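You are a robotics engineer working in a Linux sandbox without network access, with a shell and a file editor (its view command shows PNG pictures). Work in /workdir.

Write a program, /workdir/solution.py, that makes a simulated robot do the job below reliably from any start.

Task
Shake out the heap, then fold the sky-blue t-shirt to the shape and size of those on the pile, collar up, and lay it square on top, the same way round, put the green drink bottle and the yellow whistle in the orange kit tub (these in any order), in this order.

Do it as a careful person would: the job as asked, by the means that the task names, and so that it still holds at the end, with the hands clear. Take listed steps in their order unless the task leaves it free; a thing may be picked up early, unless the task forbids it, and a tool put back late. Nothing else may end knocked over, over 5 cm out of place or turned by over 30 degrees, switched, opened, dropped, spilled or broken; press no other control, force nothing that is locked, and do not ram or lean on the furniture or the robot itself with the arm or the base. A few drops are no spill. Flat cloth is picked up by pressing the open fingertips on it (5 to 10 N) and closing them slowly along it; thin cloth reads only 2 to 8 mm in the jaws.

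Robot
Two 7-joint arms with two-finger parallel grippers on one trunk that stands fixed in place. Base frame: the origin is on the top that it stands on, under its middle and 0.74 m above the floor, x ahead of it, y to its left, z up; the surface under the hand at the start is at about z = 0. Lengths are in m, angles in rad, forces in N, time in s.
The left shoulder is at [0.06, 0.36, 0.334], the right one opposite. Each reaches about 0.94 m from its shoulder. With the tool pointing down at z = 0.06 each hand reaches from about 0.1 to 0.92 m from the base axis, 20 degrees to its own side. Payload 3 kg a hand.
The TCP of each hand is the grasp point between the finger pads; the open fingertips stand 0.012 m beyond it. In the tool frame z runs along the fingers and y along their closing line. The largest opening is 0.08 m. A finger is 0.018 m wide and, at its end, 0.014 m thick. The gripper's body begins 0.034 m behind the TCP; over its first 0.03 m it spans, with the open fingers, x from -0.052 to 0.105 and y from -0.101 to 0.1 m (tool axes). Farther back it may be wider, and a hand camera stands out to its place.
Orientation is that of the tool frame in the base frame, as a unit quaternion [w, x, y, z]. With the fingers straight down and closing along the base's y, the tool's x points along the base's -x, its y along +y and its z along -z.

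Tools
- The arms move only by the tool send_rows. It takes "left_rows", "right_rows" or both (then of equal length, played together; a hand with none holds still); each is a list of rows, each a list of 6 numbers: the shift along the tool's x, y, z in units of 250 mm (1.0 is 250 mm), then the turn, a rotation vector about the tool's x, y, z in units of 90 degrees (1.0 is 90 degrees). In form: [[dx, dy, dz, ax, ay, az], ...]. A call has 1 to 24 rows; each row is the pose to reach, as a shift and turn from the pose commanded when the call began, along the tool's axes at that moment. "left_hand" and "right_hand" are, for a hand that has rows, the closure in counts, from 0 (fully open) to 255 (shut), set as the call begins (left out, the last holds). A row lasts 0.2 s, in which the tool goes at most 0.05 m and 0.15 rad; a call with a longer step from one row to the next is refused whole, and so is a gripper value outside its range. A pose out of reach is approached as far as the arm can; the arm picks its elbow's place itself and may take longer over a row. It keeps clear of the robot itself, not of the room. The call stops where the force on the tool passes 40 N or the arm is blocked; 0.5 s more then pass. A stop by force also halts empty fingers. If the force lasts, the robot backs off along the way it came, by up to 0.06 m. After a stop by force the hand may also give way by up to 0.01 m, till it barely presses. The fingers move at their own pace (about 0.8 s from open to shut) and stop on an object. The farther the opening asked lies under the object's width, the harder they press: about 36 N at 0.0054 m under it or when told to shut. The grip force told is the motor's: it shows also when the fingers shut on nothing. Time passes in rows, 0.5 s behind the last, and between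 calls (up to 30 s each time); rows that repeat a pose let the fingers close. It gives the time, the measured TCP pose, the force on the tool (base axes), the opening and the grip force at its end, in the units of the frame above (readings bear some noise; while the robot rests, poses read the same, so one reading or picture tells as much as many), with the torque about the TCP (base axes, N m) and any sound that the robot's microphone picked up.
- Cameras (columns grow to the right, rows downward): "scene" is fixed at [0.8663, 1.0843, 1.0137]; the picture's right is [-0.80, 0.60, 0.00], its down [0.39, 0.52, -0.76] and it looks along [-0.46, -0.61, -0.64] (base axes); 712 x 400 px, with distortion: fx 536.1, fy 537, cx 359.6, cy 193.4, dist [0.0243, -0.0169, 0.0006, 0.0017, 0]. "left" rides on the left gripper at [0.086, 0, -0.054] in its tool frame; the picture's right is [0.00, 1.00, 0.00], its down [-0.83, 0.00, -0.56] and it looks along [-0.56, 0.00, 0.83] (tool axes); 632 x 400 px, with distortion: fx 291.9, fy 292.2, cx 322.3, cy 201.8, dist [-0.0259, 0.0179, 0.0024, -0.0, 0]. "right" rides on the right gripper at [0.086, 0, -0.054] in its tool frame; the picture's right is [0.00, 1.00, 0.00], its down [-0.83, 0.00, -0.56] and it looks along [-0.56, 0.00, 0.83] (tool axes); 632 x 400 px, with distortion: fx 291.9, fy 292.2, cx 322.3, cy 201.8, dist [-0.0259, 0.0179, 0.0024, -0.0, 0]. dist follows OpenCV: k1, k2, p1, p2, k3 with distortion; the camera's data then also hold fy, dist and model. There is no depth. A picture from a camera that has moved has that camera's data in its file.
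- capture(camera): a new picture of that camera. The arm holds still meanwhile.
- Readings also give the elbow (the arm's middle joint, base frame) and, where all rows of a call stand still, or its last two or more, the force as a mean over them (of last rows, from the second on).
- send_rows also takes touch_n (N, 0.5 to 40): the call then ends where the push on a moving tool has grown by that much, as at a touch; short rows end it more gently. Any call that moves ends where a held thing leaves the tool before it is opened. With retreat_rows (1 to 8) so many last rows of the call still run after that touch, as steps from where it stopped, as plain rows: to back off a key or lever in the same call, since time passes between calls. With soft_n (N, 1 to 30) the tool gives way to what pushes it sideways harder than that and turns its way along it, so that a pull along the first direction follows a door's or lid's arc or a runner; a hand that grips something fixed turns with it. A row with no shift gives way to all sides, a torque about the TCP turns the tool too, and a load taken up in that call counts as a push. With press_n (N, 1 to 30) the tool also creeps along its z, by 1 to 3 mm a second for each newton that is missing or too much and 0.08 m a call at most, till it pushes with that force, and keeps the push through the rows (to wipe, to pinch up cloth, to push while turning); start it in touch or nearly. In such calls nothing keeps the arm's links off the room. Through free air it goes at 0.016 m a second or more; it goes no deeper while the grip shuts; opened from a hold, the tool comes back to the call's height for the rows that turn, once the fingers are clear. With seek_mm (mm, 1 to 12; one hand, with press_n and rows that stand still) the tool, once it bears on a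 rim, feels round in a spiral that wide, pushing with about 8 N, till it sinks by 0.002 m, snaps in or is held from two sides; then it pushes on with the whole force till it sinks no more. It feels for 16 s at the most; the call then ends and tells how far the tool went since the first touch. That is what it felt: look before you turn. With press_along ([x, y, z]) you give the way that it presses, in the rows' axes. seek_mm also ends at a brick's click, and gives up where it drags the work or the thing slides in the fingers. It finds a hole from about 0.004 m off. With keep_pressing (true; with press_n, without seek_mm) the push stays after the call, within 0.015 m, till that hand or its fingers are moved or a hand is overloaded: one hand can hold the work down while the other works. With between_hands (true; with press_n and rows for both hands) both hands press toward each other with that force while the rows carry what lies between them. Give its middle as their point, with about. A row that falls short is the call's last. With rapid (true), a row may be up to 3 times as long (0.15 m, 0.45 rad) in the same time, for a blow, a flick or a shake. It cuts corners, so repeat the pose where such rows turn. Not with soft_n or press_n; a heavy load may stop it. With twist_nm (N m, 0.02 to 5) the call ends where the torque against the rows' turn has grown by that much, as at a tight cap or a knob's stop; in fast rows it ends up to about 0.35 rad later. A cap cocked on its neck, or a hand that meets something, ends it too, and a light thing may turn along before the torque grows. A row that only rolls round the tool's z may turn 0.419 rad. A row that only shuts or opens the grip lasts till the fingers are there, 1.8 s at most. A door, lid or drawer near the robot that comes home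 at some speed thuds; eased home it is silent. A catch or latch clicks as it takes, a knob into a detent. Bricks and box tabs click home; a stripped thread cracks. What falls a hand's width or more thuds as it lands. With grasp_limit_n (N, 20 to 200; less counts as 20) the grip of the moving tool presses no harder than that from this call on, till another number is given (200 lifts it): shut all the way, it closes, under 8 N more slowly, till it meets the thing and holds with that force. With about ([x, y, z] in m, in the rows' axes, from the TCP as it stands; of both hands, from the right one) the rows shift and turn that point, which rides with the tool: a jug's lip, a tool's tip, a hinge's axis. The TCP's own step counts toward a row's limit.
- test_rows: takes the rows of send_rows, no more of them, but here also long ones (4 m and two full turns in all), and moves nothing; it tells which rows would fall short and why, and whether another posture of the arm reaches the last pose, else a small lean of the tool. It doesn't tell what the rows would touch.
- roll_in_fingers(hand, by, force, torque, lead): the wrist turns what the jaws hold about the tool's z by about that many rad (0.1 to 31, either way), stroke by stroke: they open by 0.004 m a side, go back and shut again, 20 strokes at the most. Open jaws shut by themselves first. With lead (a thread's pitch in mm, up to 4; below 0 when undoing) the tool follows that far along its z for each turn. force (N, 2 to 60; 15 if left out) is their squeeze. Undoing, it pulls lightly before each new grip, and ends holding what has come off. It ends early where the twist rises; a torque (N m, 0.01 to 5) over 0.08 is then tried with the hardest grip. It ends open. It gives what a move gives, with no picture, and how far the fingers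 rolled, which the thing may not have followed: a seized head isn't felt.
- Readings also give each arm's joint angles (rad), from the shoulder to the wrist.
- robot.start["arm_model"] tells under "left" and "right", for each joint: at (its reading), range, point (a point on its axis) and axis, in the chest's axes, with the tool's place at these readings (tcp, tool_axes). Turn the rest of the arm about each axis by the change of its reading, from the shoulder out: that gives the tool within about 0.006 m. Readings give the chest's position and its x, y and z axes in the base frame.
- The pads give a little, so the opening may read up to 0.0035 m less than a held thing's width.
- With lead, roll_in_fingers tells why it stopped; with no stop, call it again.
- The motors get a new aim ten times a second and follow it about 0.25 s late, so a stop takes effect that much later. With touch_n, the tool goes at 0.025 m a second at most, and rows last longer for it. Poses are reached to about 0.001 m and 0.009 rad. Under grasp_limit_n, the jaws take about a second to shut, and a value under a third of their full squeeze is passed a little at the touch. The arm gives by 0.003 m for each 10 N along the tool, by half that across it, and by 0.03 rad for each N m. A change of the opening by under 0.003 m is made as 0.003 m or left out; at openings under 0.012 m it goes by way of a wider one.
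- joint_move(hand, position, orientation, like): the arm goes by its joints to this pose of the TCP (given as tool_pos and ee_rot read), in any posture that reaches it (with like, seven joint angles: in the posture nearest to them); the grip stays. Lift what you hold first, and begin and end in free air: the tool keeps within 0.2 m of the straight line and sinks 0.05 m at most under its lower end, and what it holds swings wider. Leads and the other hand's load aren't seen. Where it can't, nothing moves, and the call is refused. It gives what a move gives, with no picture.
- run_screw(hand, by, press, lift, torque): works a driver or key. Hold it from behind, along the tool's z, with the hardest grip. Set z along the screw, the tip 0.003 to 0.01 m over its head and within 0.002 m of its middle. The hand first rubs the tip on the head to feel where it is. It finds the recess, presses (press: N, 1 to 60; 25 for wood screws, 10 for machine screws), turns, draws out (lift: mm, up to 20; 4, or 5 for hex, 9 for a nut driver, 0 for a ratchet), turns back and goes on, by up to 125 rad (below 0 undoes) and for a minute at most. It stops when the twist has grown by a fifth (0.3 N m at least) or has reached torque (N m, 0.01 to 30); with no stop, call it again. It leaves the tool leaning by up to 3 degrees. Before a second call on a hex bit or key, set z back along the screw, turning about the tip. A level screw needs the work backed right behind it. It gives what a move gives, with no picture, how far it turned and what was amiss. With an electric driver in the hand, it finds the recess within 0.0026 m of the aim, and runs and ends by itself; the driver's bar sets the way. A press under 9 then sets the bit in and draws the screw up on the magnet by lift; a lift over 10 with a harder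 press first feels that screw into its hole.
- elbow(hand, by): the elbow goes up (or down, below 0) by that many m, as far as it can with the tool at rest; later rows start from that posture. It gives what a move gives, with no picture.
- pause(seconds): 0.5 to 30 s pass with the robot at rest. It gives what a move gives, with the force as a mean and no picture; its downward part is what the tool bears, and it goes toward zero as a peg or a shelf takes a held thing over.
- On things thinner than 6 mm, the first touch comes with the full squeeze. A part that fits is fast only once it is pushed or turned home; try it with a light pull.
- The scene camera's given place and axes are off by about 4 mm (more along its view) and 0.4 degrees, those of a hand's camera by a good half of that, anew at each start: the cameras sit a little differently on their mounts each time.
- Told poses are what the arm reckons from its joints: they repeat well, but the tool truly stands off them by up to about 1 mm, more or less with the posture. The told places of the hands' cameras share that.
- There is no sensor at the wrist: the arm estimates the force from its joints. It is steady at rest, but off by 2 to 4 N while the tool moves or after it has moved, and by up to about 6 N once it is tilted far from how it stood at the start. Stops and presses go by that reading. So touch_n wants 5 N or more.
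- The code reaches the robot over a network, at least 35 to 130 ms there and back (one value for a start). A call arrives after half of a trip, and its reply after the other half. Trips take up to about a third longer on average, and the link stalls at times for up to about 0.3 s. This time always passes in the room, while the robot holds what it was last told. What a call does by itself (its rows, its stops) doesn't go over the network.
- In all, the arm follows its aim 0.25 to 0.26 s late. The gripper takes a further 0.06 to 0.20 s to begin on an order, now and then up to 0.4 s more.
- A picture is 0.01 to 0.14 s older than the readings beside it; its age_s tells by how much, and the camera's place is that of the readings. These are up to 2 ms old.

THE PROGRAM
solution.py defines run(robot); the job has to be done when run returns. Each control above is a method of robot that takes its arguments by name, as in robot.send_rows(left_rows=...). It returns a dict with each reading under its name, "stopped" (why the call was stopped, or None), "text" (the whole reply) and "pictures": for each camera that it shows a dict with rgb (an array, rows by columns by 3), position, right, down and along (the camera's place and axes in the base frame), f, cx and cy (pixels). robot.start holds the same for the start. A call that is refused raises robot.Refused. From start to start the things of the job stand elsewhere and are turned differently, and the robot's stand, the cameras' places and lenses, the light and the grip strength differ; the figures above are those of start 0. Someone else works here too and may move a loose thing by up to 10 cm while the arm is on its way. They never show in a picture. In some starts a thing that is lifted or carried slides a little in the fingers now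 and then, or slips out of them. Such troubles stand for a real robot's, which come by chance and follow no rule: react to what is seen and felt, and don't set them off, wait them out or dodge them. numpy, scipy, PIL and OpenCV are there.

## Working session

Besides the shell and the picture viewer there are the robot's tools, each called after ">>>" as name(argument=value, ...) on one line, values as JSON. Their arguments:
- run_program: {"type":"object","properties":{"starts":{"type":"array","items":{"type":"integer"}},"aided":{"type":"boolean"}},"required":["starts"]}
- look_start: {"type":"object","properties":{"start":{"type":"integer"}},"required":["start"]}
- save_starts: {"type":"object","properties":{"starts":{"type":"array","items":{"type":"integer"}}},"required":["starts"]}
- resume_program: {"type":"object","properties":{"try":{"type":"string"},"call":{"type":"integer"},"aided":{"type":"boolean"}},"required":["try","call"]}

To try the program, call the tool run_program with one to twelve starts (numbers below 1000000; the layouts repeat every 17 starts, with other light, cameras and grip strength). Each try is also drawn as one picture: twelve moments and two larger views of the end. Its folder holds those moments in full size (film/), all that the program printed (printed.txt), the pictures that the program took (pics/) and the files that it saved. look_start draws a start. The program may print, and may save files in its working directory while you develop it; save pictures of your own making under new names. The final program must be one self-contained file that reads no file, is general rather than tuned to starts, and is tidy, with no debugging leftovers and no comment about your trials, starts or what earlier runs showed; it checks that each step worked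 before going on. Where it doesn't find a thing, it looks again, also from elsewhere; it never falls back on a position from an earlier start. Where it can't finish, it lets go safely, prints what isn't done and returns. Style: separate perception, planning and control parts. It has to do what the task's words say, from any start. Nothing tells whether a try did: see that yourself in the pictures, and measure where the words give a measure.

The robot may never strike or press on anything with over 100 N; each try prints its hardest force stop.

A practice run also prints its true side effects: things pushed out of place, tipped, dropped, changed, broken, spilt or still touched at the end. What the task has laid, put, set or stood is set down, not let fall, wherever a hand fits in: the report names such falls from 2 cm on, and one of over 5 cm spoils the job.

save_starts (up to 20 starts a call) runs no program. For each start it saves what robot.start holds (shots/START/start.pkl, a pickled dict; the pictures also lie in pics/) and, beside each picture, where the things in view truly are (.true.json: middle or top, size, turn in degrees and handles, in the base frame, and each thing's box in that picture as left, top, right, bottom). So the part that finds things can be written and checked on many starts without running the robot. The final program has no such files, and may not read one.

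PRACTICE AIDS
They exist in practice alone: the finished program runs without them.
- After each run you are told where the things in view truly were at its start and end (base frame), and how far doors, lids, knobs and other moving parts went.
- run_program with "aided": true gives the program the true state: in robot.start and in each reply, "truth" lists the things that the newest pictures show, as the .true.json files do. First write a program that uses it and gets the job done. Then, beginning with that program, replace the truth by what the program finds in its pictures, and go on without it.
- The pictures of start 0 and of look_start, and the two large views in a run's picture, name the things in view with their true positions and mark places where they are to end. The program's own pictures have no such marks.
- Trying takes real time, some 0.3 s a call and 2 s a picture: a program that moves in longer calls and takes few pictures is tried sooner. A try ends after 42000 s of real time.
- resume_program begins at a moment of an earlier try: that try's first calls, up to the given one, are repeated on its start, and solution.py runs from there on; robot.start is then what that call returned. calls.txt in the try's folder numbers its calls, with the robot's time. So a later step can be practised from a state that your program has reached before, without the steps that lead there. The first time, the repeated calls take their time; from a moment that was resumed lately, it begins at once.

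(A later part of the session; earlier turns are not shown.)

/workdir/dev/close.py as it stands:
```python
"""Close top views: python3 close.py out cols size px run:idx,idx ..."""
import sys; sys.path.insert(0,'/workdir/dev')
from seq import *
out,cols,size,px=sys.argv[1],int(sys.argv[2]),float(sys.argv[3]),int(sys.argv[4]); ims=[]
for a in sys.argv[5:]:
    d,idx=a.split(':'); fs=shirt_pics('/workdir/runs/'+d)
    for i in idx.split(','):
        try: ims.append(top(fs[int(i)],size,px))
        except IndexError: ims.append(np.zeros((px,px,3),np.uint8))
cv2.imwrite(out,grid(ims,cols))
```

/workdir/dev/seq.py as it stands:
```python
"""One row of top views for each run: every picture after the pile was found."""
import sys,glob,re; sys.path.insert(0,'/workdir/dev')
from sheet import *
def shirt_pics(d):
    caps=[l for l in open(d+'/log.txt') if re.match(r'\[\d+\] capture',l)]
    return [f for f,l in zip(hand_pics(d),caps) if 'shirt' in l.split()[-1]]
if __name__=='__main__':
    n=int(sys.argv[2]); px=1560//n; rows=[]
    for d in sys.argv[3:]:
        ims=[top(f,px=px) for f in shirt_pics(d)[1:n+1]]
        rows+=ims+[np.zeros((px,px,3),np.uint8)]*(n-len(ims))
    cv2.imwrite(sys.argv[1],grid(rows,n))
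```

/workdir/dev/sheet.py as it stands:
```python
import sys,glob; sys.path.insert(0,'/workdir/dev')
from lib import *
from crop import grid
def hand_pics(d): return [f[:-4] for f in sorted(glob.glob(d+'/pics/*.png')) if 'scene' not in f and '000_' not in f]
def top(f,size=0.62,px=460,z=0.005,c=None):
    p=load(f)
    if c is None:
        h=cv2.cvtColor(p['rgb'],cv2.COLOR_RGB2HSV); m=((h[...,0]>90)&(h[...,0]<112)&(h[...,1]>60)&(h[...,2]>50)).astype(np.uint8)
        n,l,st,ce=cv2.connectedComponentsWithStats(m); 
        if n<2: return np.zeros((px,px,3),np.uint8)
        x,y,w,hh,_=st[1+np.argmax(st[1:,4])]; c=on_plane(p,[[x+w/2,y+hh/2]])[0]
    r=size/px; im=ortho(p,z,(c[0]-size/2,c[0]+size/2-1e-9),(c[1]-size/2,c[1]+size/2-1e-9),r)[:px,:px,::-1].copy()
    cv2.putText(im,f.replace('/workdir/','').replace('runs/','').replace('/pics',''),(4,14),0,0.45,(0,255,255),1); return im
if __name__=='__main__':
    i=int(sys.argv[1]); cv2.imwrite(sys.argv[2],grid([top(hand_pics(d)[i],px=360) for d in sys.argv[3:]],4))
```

View /workdir/viz/a.png

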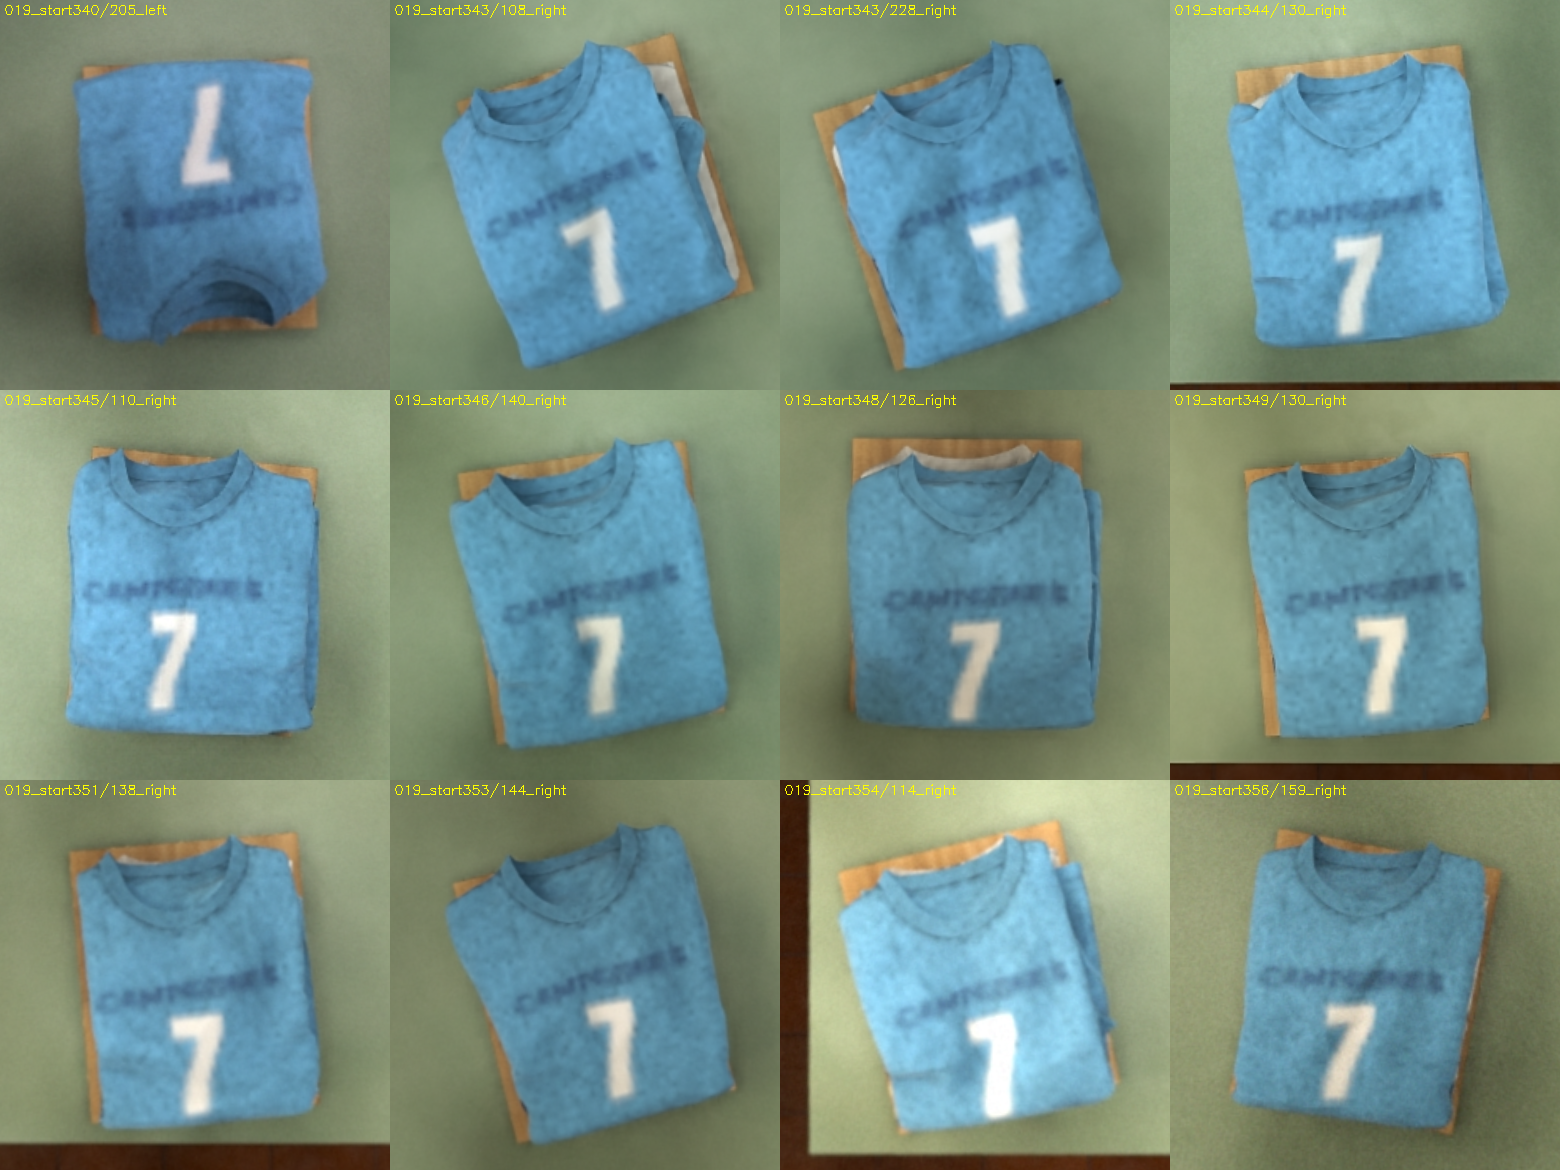

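```bash
cd /workdir/dev; python3 seq.py ../viz/a.png 12 ../runs/019_start{340,355,343,346,354,356}; grep -v '^         h0' ../runs/019_start355/log.txt | grep -nE "STOP|out of reach|pinch (True|False)|Starting|plan_|find_hem|fit_|side_points|joint_move" | cut -c1-230 | head -70
```

```text
17:[16] park_bottle/_transfer/_carry/feel_down t=22.4 real=91 R=[ 0.341 -0.505  0.125] F=[ 0 -2 -4] g=0.0411 q=-0.3 -0.2 -0.2 STOP=stopped in row 15 (right hand): the force on the tool changed by as much as was asked; the commande
27:  >> plan_pile_shift [-0.19 -0.37]
28:  >> plan_folding_site Frame(origin=array([0.57, 0.21]), angle=np.float64(-2.356194490192345))
34:  >> pinch True
41:  >> plan_first_site Frame(origin=array([0.6 , 0.03]), angle=np.float64(3.0106929596902186))
44:[37] _pinch_both/g/pinch/squeeze t=59.2 real=844 L=[0.324 0.467 0.015] F=[-1 -4 15] g=0.0045 q=-0.5 0.3 0.3 R=[0.303 0.059 0.013] F=[ 0  0 -1] g=0.004 q=0.8 0.5 0.2 STOP=stopped in row 1 (left hand): the force on the tool passe
47:  >> pinch True
50:[40] do/spread/_shake_out/_hang_and_lay t=66.8 real=1117 L=[0.576 0.272 0.38 ] F=[-2 -4  2] g=0.004 q=0.4 -0.1 -0.2 R=[ 0.513 -0.198  0.381] F=[ 0  4 -1] g=0.0036 q=0.3 -0.2 -0.0 STOP=stopped in row 10 (left hand): the force on
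60:  >> find_hem [array([ 0.552, -0.141]), array([0.583, 0.17 ])]
62:  >> fit_flat_shirt None
69:  >> pinch True
79:  >> find_hem [array([0.678, 0.097]), array([0.467, 0.317])]
81:  >> fit_flat_shirt Frame(origin=array([0.572, 0.207]), angle=-2.3754063109462464)
82:  >> side_points (array([0.455, 0.311]), array([0.201, 0.122]))
89:  >> pinch True
97:  >> fit_folded_side Frame(origin=array([0.571, 0.209]), angle=np.float64(-2.3306292346621182))
98:  >> side_points (array([0.667, 0.091]), array([ 0.463, -0.144]))
105:  >> pinch True
113:  >> fit_folded_side Frame(origin=array([0.571, 0.209]), angle=np.float64(-2.3646126707470136))
119:[69] _pinch_both/g/pinch/_lift_elbow/_repose t=131.2 real=2331 L=[ 0.232 -0.022  0.13 ] F=[ 1 -1  1] g=0.045 q=-0.1 0.0 1.2 joint_move
122:      ['left hand out of reach, approached as far as the arm can: row 3 (row 3: the arm would meet the other arm; short by 0.011 m and 0.0 rad)', 'stops so far: 1, the hardest at 48 N']
131:  >> pinch False
139:      ['left hand out of reach, approached as far as the arm can: row 3 (row 3: the arm would meet the other arm; short by 0.021 m and 0.0 rad)', 'stops so far: 1, the hardest at 48 N']
140:  >> pinch False
145:Starting on the shirt again, as an edge does not come into the fingers
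153:  >> find_hem None
154:  >> plan_first_site Frame(origin=array([0.6 , 0.03]), angle=np.float64(3.0106929596902186))
163:  >> pinch True
166:[91] do/spread/_shake_out/_hang_and_lay t=172.8 real=3056 L=[0.573 0.243 0.381] F=[ 0 -4  0] g=0.0044 q=-0.2 -0.1 0.4 R=[ 0.518 -0.173  0.38 ] F=[ 0  4 -1] g=0.0041 q=-0.1 -0.2 0.5 STOP=stopped in row 7 (left hand): the force 
176:  >> find_hem None
177:  >> plan_first_site Frame(origin=array([0.6 , 0.03]), angle=np.float64(3.0106929596902186))
186:  >> pinch True
189:[102] do/spread/_shake_out/_hang_and_lay t=206.0 real=3726 L=[0.577 0.277 0.379] F=[-1 -5  0] g=0.0042 q=-0.6 -0.1 0.7 R=[ 0.514 -0.203  0.381] F=[-1  3 -2] g=0.0035 q=0.5 -0.2 -0.2 STOP=stopped in row 11 (right hand): the for
199:  >> find_hem None
200:  >> plan_first_site Frame(origin=array([0.6 , 0.03]), angle=np.float64(3.0106929596902186))
203:[109] _shake_out/_pinch_both/g/pinch t=221.8 real=3939 L=[0.442 0.05  0.02 ] F=[ 1  0 -1] g=0.05 q=-0.1 0.6 0.6 R=[ 0.263 -0.114  0.02 ] F=[-1  0  0] g=0.0495 q=0.8 0.3 -0.0 STOP=stopped in row 7 (right hand): the force on the
212:  >> pinch True
215:[115] do/spread/_shake_out/_hang_and_lay t=236.5 real=4325 L=[0.565 0.187 0.38 ] F=[-1 -1 -1] g=0.0043 q=-0.8 -0.2 1.1 R=[ 0.526 -0.116  0.379] F=[ 1  4 -2] g=0.0028 q=0.5 -0.1 0.0 STOP=stopped in row 9 (right hand): the force
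225:  >> find_hem [array([ 0.212, -0.053]), array([ 0.553, -0.119])]
227:  >> fit_flat_shirt None
228:  >> plan_side_lay (1, ('right', 'left'), Frame(origin=array([0.51, 0.01]), angle=np.float64(2.0943951023931957)))
231:[122] _pinch_both/g/pinch/_lift_elbow/_repose t=255.6 real=4542 L=[0.582 0.161 0.13 ] F=[ 1 -2  0] g=0.0343 q=-0.9 1.3 1.5 joint_move
237:  >> pinch True
241:      ["left hand out of reach, approached as far as the arm can: row 13 (row 13: the arm would meet the robot's body; short by 0.023 m and 0.017 rad)", 'stops so far: 2, the hardest at 48 N']
249:  >> find_hem [array([0.664, 0.105]), array([0.496, 0.382])]
251:  >> fit_flat_shirt None
254:[132] pinch/hover/travel/_unwind/_repose t=278.9 real=4889 L=[0.36 0.43 0.5 ] F=[ 0 -1  1] g=0.0797 q=-0.2 -0.8 0.0 joint_move
264:  >> pinch True
274:  >> find_hem [array([0.688, 0.094]), array([0.474, 0.32 ])]
276:  >> fit_flat_shirt None
285:  >> pinch True
295:  >> find_hem [array([0.69 , 0.095]), array([0.481, 0.312])]
297:  >> fit_flat_shirt None
298:  >> plan_first_site Frame(origin=array([0.6 , 0.03]), angle=np.float64(3.0106929596902186))
305:  >> pinch True
308:[155] do/spread/_shake_out/_hang_and_lay t=337.5 real=5751 L=[0.575 0.258 0.379] F=[ 0 -3 -1] g=0.0041 q=-0.7 -0.2 0.9 R=[ 0.516 -0.184  0.379] F=[ 1  4 -2] g=0.0042 q=0.6 -0.2 -0.2 STOP=stopped in row 7 (left hand): the force
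318:  >> find_hem [array([ 0.422, -0.146]), array([0.529, 0.151])]
320:  >> fit_flat_shirt None
327:  >> pinch True
337:  >> find_hem [array([ 0.291, -0.144]), array([ 0.603, -0.074])]
339:  >> fit_flat_shirt None
342:[170] _pinch_both/g/pinch/_lift_elbow/_repose t=380.8 real=6269 L=[ 0.587 -0.065  0.13 ] F=[ 1 -1  1] g=0.0344 q=-0.0 0.8 0.8 joint_move
348:  >> pinch True
358:  >> find_hem [array([0.671, 0.094]), array([0.456, 0.308])]
360:  >> fit_flat_shirt None
367:  >> pinch True
377:  >> find_hem [array([ 0.165, -0.008]), array([ 0.448, -0.155])]
379:  >> fit_flat_shirt None
380:  >> plan_first_site Frame(origin=array([0.6 , 0.03]), angle=np.float64(3.0106929596902186))
387:  >> pinch True
```

View /workdir/viz/a.png

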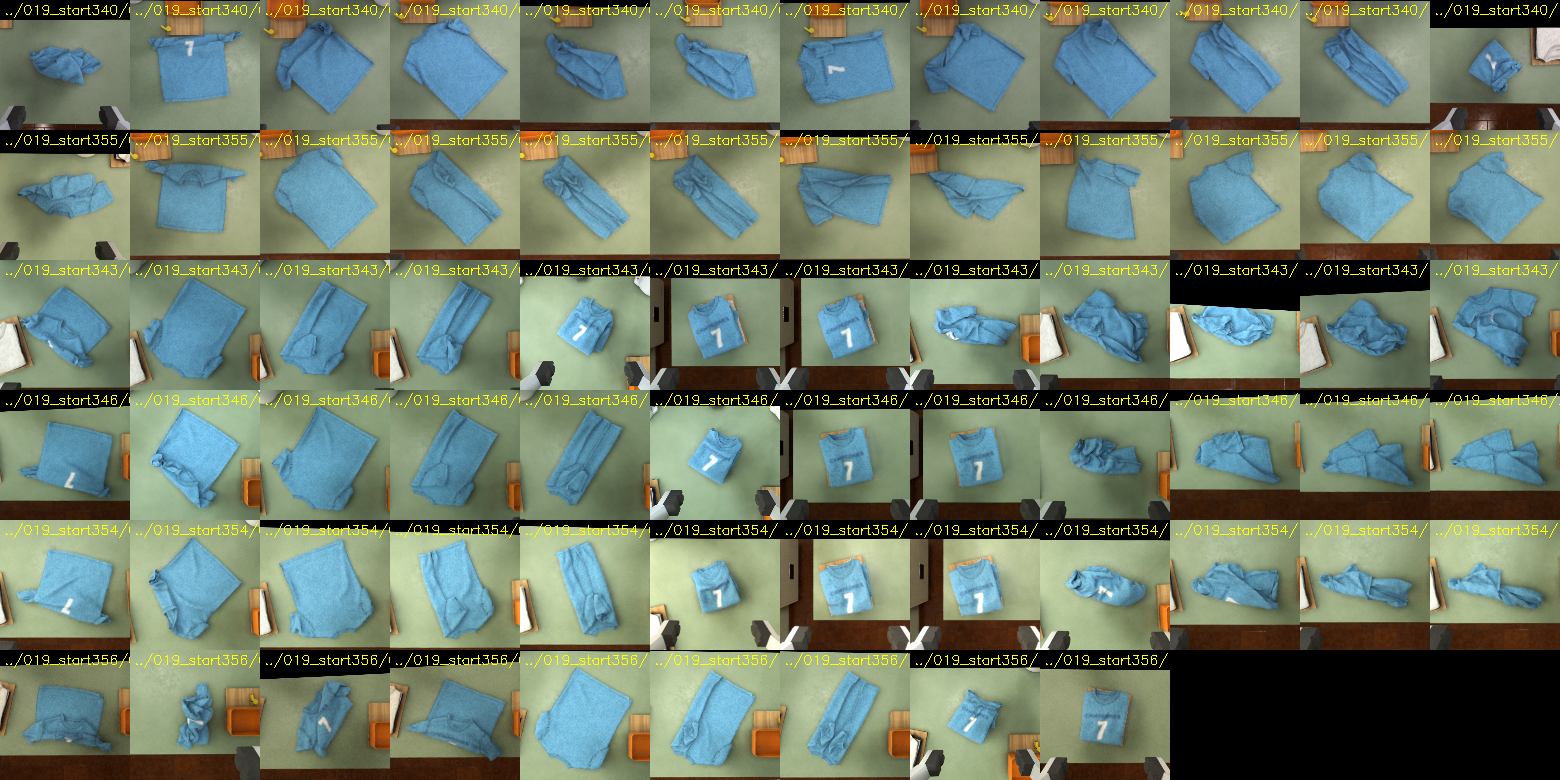

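```bash
cd /workdir/dev; python3 close.py ../viz/a.png 6 0.7 260 019_start346:-7,-6,-5,-4,-3,-1 019_start354:-7,-6,-5,-4,-2,-1 019_start343:8,9,10,11,12,13 019_start355:7,8,9,10,11,12 019_start355:13,14,15,16,17,18 019_start356:1,2,3,4,5,6; for s in 346 354; do echo == $s; sed -n '/Starting on/,$p' ../runs/019_start$s/log.txt | grep -A1 -E "pinch/squeeze|find_hem" | grep -vE '^--|>> p|>> s|^\[.*(pinch |travel)|pinch True|stops so' | sed 's/ t=.*real=/ /; s/F=\[[^]]*\]//g; s/q=[-0-9. ]*//g; s/ top .*//' | cut -c1-190; done
```

```text
== 346
[119] _unfold/g/pinch/squeeze 4059 R=[ 0.44  -0.352  0.067]  g=0.0032 
         h0 [0.466, -0.399, 0.06] h1 [0.45, -0.333, 0.052] s2 [0.467, -0.303, 0.061] s3 [0.468, -0.359, 0.062] n [0.429, -0.374, 0.051] open 0.27
[138] _pinch_both/g/pinch/squeeze 4649 L=[0.496 0.122 0.018]  g=0.0048 R=[ 0.444 -0.162  0.018]  g=0.0074 
         h0 [0.504, 0.089, 0.001] h1 [0.494, 0.133, 0.025] s2 [0.388, 0.013, 0.015] s3 [0.372, -0.011, 0.002] n [0.431, -0.129, 0.011] open 0.27
  >> find_hem None
[149] _pinch_both/g/pinch/squeeze 5154 L=[0.526 0.073 0.015]  g=0.0045 R=[ 0.554 -0.206  0.02 ]  g=0.0038 
         h0 [0.525, 0.079, 0.002] h1 [0.682, 0.152, 0.015] s2 [0.47, -0.053, 0.02] s3 [0.478, -0.12, 0.019] n [0.564, -0.198, 0.004] open 0.4
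  >> find_hem None
[159] _pinch_both/g/pinch/squeeze 5553 L=[0.692 0.17  0.015]  g=0.0042 R=[ 0.627 -0.228  0.014]  g=0.0038 
         h0 [0.691, 0.166, 0.005] h1 [0.532, 0.113, 0.002] s2 [0.574, -0.06, 0.024] s3 [0.448, -0.037, 0.007] n [0.622, -0.232, 0.001] open 0.43
  >> find_hem None
[169] _pinch_both/g/pinch/squeeze 5954 L=[ 0.479 -0.028  0.015]  g=0.0042 R=[ 0.606 -0.258  0.016]  g=0.0067 
         h0 [0.705, 0.134, 0.01] h1 [0.517, 0.099, 0.006] s2 [0.566, -0.112, 0.031] s3 [0.472, -0.019, 0.012] n [0.591, -0.25, 0.001] open 0.42
  >> find_hem [array([ 0.334, -0.112]), array([ 0.628, -0.216])]
[180] _pinch_both/g/pinch/squeeze 6335 L=[0.451 0.144 0.015]  g=0.0054 R=[ 0.367 -0.109  0.015]  g=0.0035 
         h0 [0.438, 0.174, 0.012] h1 [0.349, -0.07, 0.002] s2 [0.546, -0.081, 0.001] s3 [0.689, 0.089, 0.018] n [0.611, -0.164, 0.029] open 0.62
  >> find_hem [array([0.324, 0.258]), array([ 0.165, -0.006])]
[189] _pinch_both/g/pinch/squeeze 6611 L=[0.321 0.226 0.016]  g=0.0026 R=[0.552 0.096 0.017]  g=0.0038 
         h0 [0.335, 0.231, 0.003] h1 [0.217, 0.023, 0.002] s2 [0.34, -0.085, 0.001] s3 [0.572, 0.117, 0.002] n [0.528, -0.112, 0.002] open 0.75
  >> find_hem [array([0.295, 0.256]), array([ 0.171, -0.025])]
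[199] _pinch_both/g/pinch/squeeze 6912 L=[0.295 0.223 0.015]  g=0.0029 R=[ 0.196 -0.002  0.015]  g=0.0032 
         h0 [0.196, -0.003, 0.014] h1 [0.289, 0.227, 0.001] s2 [0.571, 0.093, 0.001] s3 [0.443, -0.172, 0.018] n [0.614, -0.037, 0.002] open 0.88
  >> find_hem [array([0.29 , 0.173]), array([ 0.142, -0.099])]
[207] _pinch_both/g/pinch/squeeze 7237 L=[ 0.167 -0.08   0.015]  g=0.0035 R=[ 0.439 -0.278  0.016]  g=0.0038 
         h0 [0.16, -0.077, 0.002] h1 [0.284, 0.159, 0.002] s2 [0.567, -0.016, 0.001] s3 [0.462, -0.268, 0.003] n [0.593, -0.166, 0.002] open 0.88
[215] _pinch_both/g/pinch/squeeze 7451 L=[0.282 0.137 0.015]  g=0.0026 R=[ 0.597 -0.005  0.016]  g=0.0032 
         h0 [0.216, 0.022, 0.017] h1 [0.276, 0.14, 0.002] s2 [0.57, -0.015, 0.001] s3 [0.534, -0.13, 0.006] n [0.594, -0.164, 0.002] open 0.67
== 354
[94] _unfold/g/pinch/squeeze 4002 R=[ 0.509 -0.358  0.067]  g=0.0034 
         h0 [0.495, -0.387, 0.056] h1 [0.5, -0.328, 0.057] s2 [0.61, -0.243, 0.059] s3 [0.538, -0.336, 0.053] n [0.491, -0.358, 0.054] open 0.27
[107] _pinch_both/g/pinch/squeeze 4438 L=[0.457 0.241 0.017]  g=0.0088 R=[ 0.43  -0.085  0.014]  g=0.0049 
         h0 [0.449, 0.182, 0.002] h1 [0.458, 0.24, 0.007] s2 [0.387, 0.032, 0.009] s3 [0.42, 0.051, 0.014] n [0.424, -0.1, 0.001] open 0.28
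  >> find_hem None
[117] _pinch_both/g/pinch/squeeze 4965 L=[0.518 0.213 0.015]  g=0.0042 R=[ 0.56  -0.149  0.015]  g=0.0065 
         h0 [0.506, 0.226, 0.009] h1 [0.639, 0.204, 0.017] s2 [0.47, 0.026, 0.001] s3 [0.464, -0.091, 0.016] n [0.534, -0.159, 0.002] open 0.38
  >> find_hem None
[127] _pinch_both/g/pinch/squeeze 5376 L=[0.585 0.206 0.016]  g=0.0042 R=[ 0.548 -0.178  0.014]  g=0.0044 
         h0 [0.629, 0.212, 0.018] h1 [0.555, 0.171, 0.021] s2 [0.517, 0.032, 0.002] s3 [0.473, -0.057, 0.015] n [0.531, -0.184, 0.001] open 0.29
  >> find_hem None
[138] _pinch_both/g/pinch/squeeze 5840 L=[0.634 0.214 0.015]  g=0.0049 R=[ 0.492 -0.059  0.017]  g=0.0044 
         h0 [0.625, 0.153, 0.002] h1 [0.608, 0.185, 0.012] s2 [0.481, 0.013, 0.007] s3 [0.474, -0.073, 0.007] n [0.515, -0.188, 0.004] open 0.27
  >> find_hem None
[153] _pinch_both/g/pinch/squeeze 6332 L=[0.649 0.179 0.014]  g=0.0042 R=[ 0.433 -0.132  0.018]  g=0.0075 
         h0 [0.592, 0.141, 0.002] h1 [0.614, 0.163, 0.018] s2 [0.528, -0.108, 0.027] s3 [0.53, -0.189, 0.019] n [0.412, -0.162, 0.011] open 0.33
  >> find_hem None
[163] _pinch_both/g/pinch/squeeze 6815 L=[0.65  0.225 0.014]  g=0.0044 R=[ 0.457 -0.023  0.016]  g=0.0042 
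         h0 [0.589, 0.205, 0.002] h1 [0.611, 0.195, 0.024] s2 [0.447, -0.033, 0.0] s3 [0.485, -0.09, 0.001] n [0.522, -0.2, 0.019] open 0.34
  >> find_hem None
[173] _pinch_both/g/pinch/squeeze 7266 L=[0.541 0.212 0.015]  g=0.0036 R=[ 0.54  -0.164  0.015]  g=0.0062 
         h0 [0.583, 0.212, 0.002] h1 [0.632, 0.137, 0.006] s2 [0.534, -0.173, 0.02] s3 [0.321, 0.166, 0.002] n [0.395, -0.076, 0.006] open 0.65
```

View /workdir/viz/a.png

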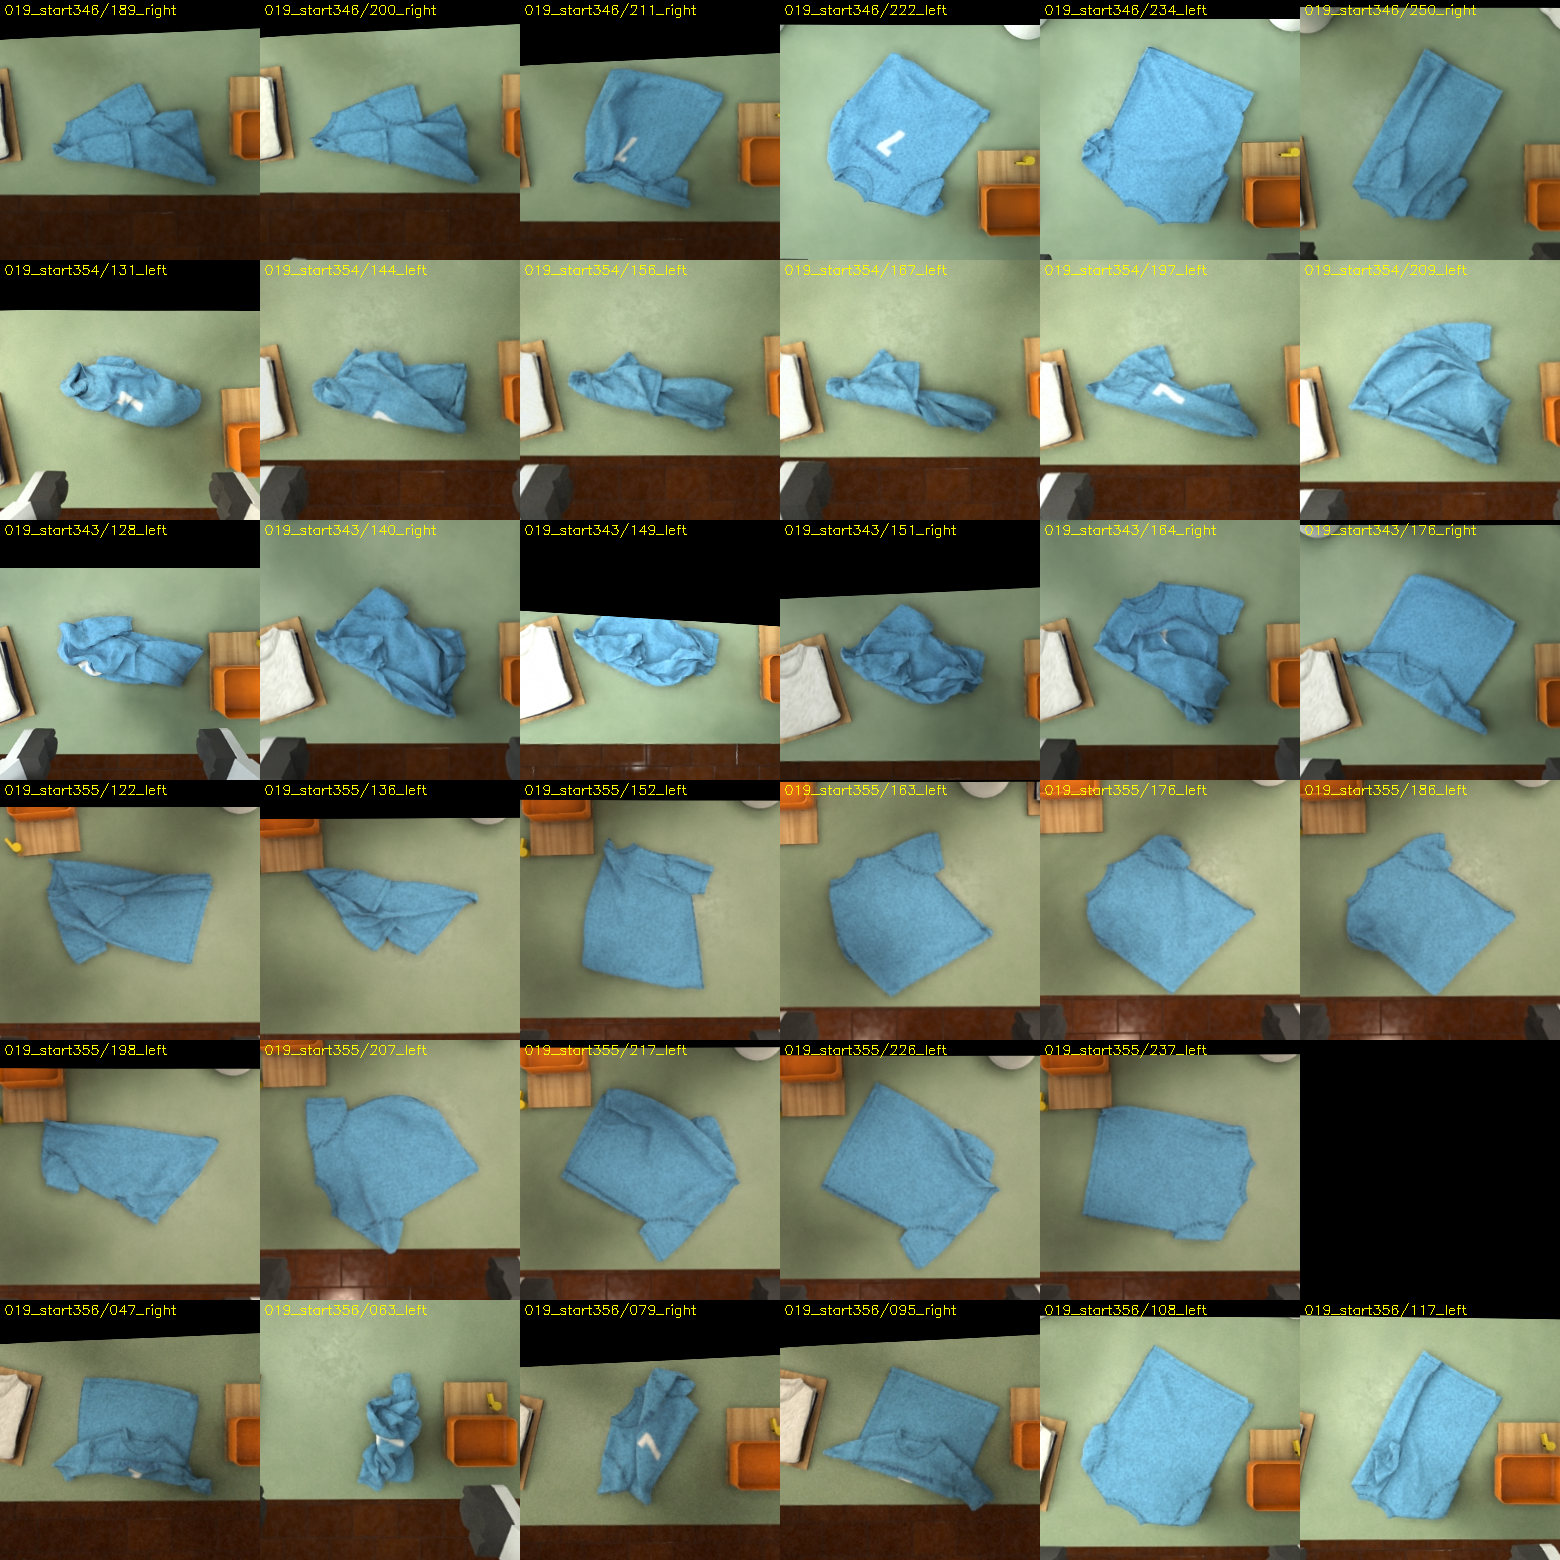

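```bash
cd /workdir/runs; f(){ sed 's/ t=.*real=/ /; s/; the commanded.*//' | cut -c1-${1:-250}; }; echo == 355; grep -v '^         h0' 019_start355/log.txt | sed -n '116,140p' | f 230; echo == stops; grep -h "passed\|blocked" 019_start*/log.txt | f 330; echo == 356; sed -n '/^\[4[0-9]\]/,/^\[52\]/p' 019_start356/log.txt | grep -v ">> pinch" | sed -n '8,34p' | f 220
```

```text
== 355
 [ 0.218 -0.036]]
[68] pinch/hover/travel 2323 L=[ 0.232 -0.02   0.129] F=[-1  0  1] g=0.045 q=-0.4 -0.5 1.7 R=[ 0.34  -0.134  0.13 ] F=[-1  1 -2] g=0.0447 q=0.6 -0.1 0.1
      ['stops so far: 1, the hardest at 48 N']
[69] _pinch_both/g/pinch/_lift_elbow/_repose 2331 L=[ 0.232 -0.022  0.13 ] F=[ 1 -1  1] g=0.045 q=-0.1 0.0 1.2 joint_move
      ['stops so far: 1, the hardest at 48 N']
[70] <genexpr>/_pinch_both/g/pinch 2342 L=[ 0.232 -0.022  0.047] F=[1 1 0] g=0.045 q=0.5 0.4 0.5 R=[ 0.34  -0.134  0.035] F=[-1 -1  1] g=0.0447 q=0.5 0.3 0.2
      ['left hand out of reach, approached as far as the arm can: row 3 (row 3: the arm would meet the other arm; short by 0.011 m and 0.0 rad)', 'stops so far: 1, the hardest at 48 N']
[71] <genexpr>/_pinch_both/g/pinch 2365 L=[ 0.232 -0.022  0.044] F=[0 2 2] g=0.045 q=0.5 0.4 0.5 R=[ 0.34  -0.134  0.033] F=[-1  0 -1] g=0.0447 q=0.5 0.3 0.2
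      ['stops so far: 1, the hardest at 48 N']
[72] <genexpr>/_pinch_both/g/pinch 2386 L=[ 0.232 -0.022  0.041] F=[ 2 -1  2] g=0.045 q=0.5 0.4 0.5 R=[ 0.34  -0.134  0.03 ] F=[1 0 0] g=0.0447 q=0.5 0.3 0.2
      ['stops so far: 1, the hardest at 48 N']
[73] <genexpr>/_pinch_both/g/pinch 2414 L=[ 0.232 -0.022  0.038] F=[0 0 2] g=0.045 q=0.5 0.4 0.5 R=[ 0.34  -0.134  0.028] F=[ 0 -1 -1] g=0.0447 q=0.5 0.3 0.2
      ['stops so far: 1, the hardest at 48 N']
[74] _pinch_both/g/pinch/squeeze 2459 L=[ 0.247 -0.006  0.039] F=[ 0 -2  0] g=0.0 q=0.4 0.4 0.5 R=[ 0.355 -0.118  0.027] F=[-1 -1  0] g=0.0019 q=0.5 0.3 0.2
      ['stops so far: 1, the hardest at 48 N']
  >> pinch False
[75] <genexpr>/_pinch_both/let_go/squeeze 2496 L=[ 0.247 -0.006  0.039] F=[ 0 -2  0] g=0.04 q=0.4 0.4 0.5 R=[ 0.355 -0.118  0.027] F=[-1 -1 -1] g=0.0399 q=0.5 0.3 0.2
      ['stops so far: 1, the hardest at 48 N']
[76] _turn_over/<genexpr>/_pinch_both/let_go 2520 L=[ 0.248 -0.006  0.088] F=[-1  0  0] g=0.04 q=0.2 0.2 0.8 R=[ 0.355 -0.117  0.077] F=[ 1 -1 -3] g=0.0399 q=0.5 0.1 0.2
      ['stops so far: 1, the hardest at 48 N']
[77] pinch/hover/travel 2528 L=[ 0.232 -0.023  0.131] F=[0 0 1] g=0.045 q=-0.0 0.0 1.1 R=[ 0.34  -0.128  0.131] F=[0 1 0] g=0.0449 q=0.5 -0.1 0.2
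      ['stops so far: 1, the hardest at 48 N']
[78] <genexpr>/_pinch_both/g/pinch 2539 L=[ 0.232 -0.023  0.057] F=[0 0 1] g=0.045 q=0.4 0.3 0.6 R=[ 0.34  -0.128  0.035] F=[ 0 -1 -1] g=0.0449 q=0.4 0.3 0.2
      ['left hand out of reach, approached as far as the arm can: row 3 (row 3: the arm would meet the other arm; short by 0.021 m and 0.0 rad)', 'stops so far: 1, the hardest at 48 N']
  >> pinch False
== stops
[40] _pinch_both/g/pinch/squeeze 1285 L=[0.449 0.1   0.015] F=[0 0 1] g=0.0048 q=0.3 0.5 0.2 R=[ 0.285 -0.088  0.015] F=[-2 -1  7] g=0.0034 q=0.6 0.3 0.1 STOP=stopped in row 5 (right hand): the force on the tool passed its limit at 55 N (the readings are from after the stop)
[123] pack/_put_in_tub/_transfer/feel_down 4269 L=[0.423 0.456 0.02 ] F=[ 1  1 -1] g=0.0456 q=2.0 -0.5 -2.5 STOP=stopped in row 1 (left hand): the force on the tool passed its limit at 40 N (the readings are from after the stop)
[37] _pinch_both/g/pinch/squeeze 844 L=[0.324 0.467 0.015] F=[-1 -4 15] g=0.0045 q=-0.5 0.3 0.3 R=[0.303 0.059 0.013] F=[ 0  0 -1] g=0.004 q=0.8 0.5 0.2 STOP=stopped in row 1 (left hand): the force on the tool passed its limit at 48 N (the readings are from after the stop)
[109] _shake_out/_pinch_both/g/pinch 3939 L=[0.442 0.05  0.02 ] F=[ 1  0 -1] g=0.05 q=-0.1 0.6 0.6 R=[ 0.263 -0.114  0.02 ] F=[-1  0  0] g=0.0495 q=0.8 0.3 -0.0 STOP=stopped in row 7 (right hand): the force on the tool passed its limit at 40 N (the readings are from after the stop)
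== 356
      ['left hand out of reach, approached as far as the arm can: row 1 (row 1: the arm would meet the other arm; short by 0.012 m and 0.017 rad)']
         h0 [0.477, 0.121, 0.025] h1 [0.449, 0.124, 0.279] s2 [0.691, 0.112, 0.288] s3 [0.672, 0.027, 0.01] n [0.57, 0.074, 0.22] open 0.13 top 0.368
[44] spread/_lay_by_side/_hang_and_lay/set_down 1527 L=[0.458 0.113 0.1  ] F=[-1  0  0] g=0.0035 q=-0.2 0.3 0.7 STOP=stopped in row 5 (right hand): the held thing left the tool
         h0 [0.541, 0.111, 0.001] h1 [0.449, 0.124, 0.079] s2 [0.557, 0.073, 0.053] s3 [0.681, 0.022, 0.008] n [0.524, 0.116, 0.038] open 0.22 top 0.103
[45] _hang_and_lay/set_down/let_go/squeeze 1570 L=[0.458 0.113 0.1  ] F=[-1  0  1] g=0.0397 q=-0.2 0.3 0.7 R=[0.668 0.075 0.367] F=[ 0 -1  0] g=0.04 q=0.0 1.0 1.3
         h0 [0.541, 0.111, 0.001] h1 [0.411, 0.141, 0.002] s2 [0.552, 0.073, 0.054] s3 [0.681, 0.022, 0.008] n [0.52, 0.119, 0.036] open 0.24 top 0.077
[46] _lay_by_side/_hang_and_lay/set_down/let_go 1585 L=[0.458 0.114 0.15 ] F=[-2  0 -1] g=0.0397 q=-0.3 0.1 0.8 R=[0.668 0.075 0.417] F=[-1  0 -3] g=0.04 q=0.1 0.9 1.2
         h0 [0.541, 0.111, 0.001] h1 [0.411, 0.141, 0.002] s2 [0.552, 0.073, 0.054] s3 [0.681, 0.022, 0.008] n [0.52, 0.119, 0.037] open 0.24 top 0.077
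[47] do/spread/_lay_by_side/comb_off 1592 L=[0.433 0.072 0.169] F=[-1  0 -1] g=0.0175 q=-0.2 0.1 0.9 R=[0.643 0.033 0.437] F=[0 0 0] g=0.0181 q=-0.2 0.8 1.4
[48] look/travel 1603 L=[0.453 0.011 0.576] F=[ 0  1 -1] g=0.0797 q=-0.0 0.3 0.8 R=[ 0.36 -0.43  0.5 ] F=[2 1 0] g=0.0799 q=-2.3 1.1 2.6
[49] capture left shirt/look/picture
  >> find_hem None
  >> plan_first_site Frame(origin=array([0.36, 0.03]), angle=np.float64(-0.2617993877991496))
[50] pinch/hover/travel/_unwind 1612 R=[ 0.36 -0.43  0.5 ] F=[1 1 0] g=0.0799 q=-2.3 1.1 2.6
[51] pinch/hover/travel/_unwind/_repose 1637 R=[ 0.36 -0.43  0.5 ] F=[-1  0  0] g=0.0799 q=-0.2 -0.8 0.0 joint_move
[52] pinch/hover/travel 1648 L=[0.675 0.124 0.129] F=[0 9 1] g=0.0497 q=-0.5 1.0 1.1 R=[0.684 0.02  0.129] F=[-2 -9  0] g=0.0497 q=0.3 0.8 0.3
```

```bash
cd /workdir/dev; python3 close.py ../viz/a.png 4 0.62 390 019_start340:4,5,9,10; grep -n -B16 "Starting on" ../runs/019_start340/log.txt | head -1 >/dev/null; awk '/side_points/{p=1} p{print} /Starting on/{exit}' ../runs/019_start340/log.txt | sed 's/ t=.*real=/ /' | cut -c1-240; python3 folds.py 019 | cut -c1-150
```

```text
  >> side_points (array([0.507, 0.314]), array([0.267, 0.095]))
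[64] pinch/hover/travel/_unwind 2617 L=[0.517 0.069 0.576] F=[ 1  0 -1] g=0.0796 q=-2.0 -0.6 1.8
[65] pinch/hover/travel/_unwind/_repose 2628 L=[0.36 0.43 0.5 ] F=[-2  0 -1] g=0.0796 q=-0.2 -0.8 0.0 joint_move
[66] pinch/hover/travel 2637 L=[0.517 0.304 0.13 ] F=[-1  1 -1] g=0.0342 q=0.4 0.1 -0.2 R=[0.277 0.085 0.131] F=[2 0 2] g=0.0335 q=0.7 0.2 0.4
[67] <genexpr>/_pinch_both/g/pinch 2680 L=[0.518 0.304 0.015] F=[-1  1  1] g=0.0342 q=0.3 0.5 -0.1 R=[0.278 0.085 0.017] F=[ 2 -1  4] g=0.0335 q=0.9 0.5 0.2
         h0 [0.52, 0.318, 0.013] h1 [0.741, 0.1, 0.002] s2 [0.476, -0.11, 0.003] s3 [0.272, 0.076, 0.011] n [0.345, -0.106, 0.002] open 0.91 top 0.025
[68] <genexpr>/_pinch_both/g/pinch 2701 L=[0.518 0.304 0.015] F=[-1  1  1] g=0.0342 q=0.3 0.5 -0.1 R=[0.278 0.085 0.017] F=[2 0 2] g=0.0335 q=0.9 0.5 0.2
[69] _pinch_both/g/pinch/squeeze 2750 L=[0.531 0.293 0.015] F=[-2  2  3] g=0.0025 q=0.3 0.5 -0.1 R=[0.29  0.073 0.018] F=[2 1 2] g=0.0036 q=0.8 0.5 0.2
         h0 [0.537, 0.3, 0.014] h1 [0.74, 0.105, 0.002] s2 [0.476, -0.11, 0.003] s3 [0.282, 0.066, 0.012] n [0.345, -0.105, 0.002] open 0.88 top 0.025
  >> pinch True
[70] do/fold/_turn_over 2830 L=[0.585 0.241 0.022] F=[-1  0 -2] g=0.0025 q=0.4 0.6 -0.1 R=[ 0.382 -0.013  0.022] F=[2 1 0] g=0.0022 q=0.6 0.5 0.2
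         h0 [0.592, 0.248, 0.021] h1 [0.74, 0.105, 0.002] s2 [0.476, -0.11, 0.003] s3 [0.37, -0.019, 0.017] n [0.345, -0.104, 0.002] open 0.74 top 0.037
[71] do/fold/comb_off 2880 L=[0.62  0.209 0.042] F=[-1  1  0] g=0.0184 q=0.4 0.6 -0.1 R=[ 0.417 -0.047  0.042] F=[ 0  1 -1] g=0.0184 q=0.5 0.4 0.2
         h0 [0.614, 0.221, 0.013] h1 [0.74, 0.105, 0.002] s2 [0.476, -0.11, 0.003] s3 [0.396, -0.044, 0.033] n [0.345, -0.103, 0.002] open 0.73 top 0.047
[72] look/travel 2965 L=[0.52  0.065 0.576] F=[-2  0  0] g=0.0796 q=0.7 0.4 -0.3 R=[ 0.36  -0.431  0.5  ] F=[-1  1  0] g=0.0799 q=-0.1 -0.8 -0.1
         h0 [0.516, 0.027, 0.016] h1 [0.613, 0.14, 0.002] s2 [0.472, -0.119, 0.001] s3 [0.331, -0.221, 0.008] n [0.352, -0.137, 0.01] open 0.46 top 0.052
[73] capture left shirt/look/picture
  >> fit_folded_side None
Starting on the shirt again, as a side is not folded inTraceback (most recent call last):
  File "/workdir/dev/folds.py", line 20, in <module>
    F=frames(I[0][3],'fit_flat_shirt')[0]
      ~~~~~~~~~~~~~~~~~~~~~~~~~~~~~~~~^^^
IndexError: list index out of range
```

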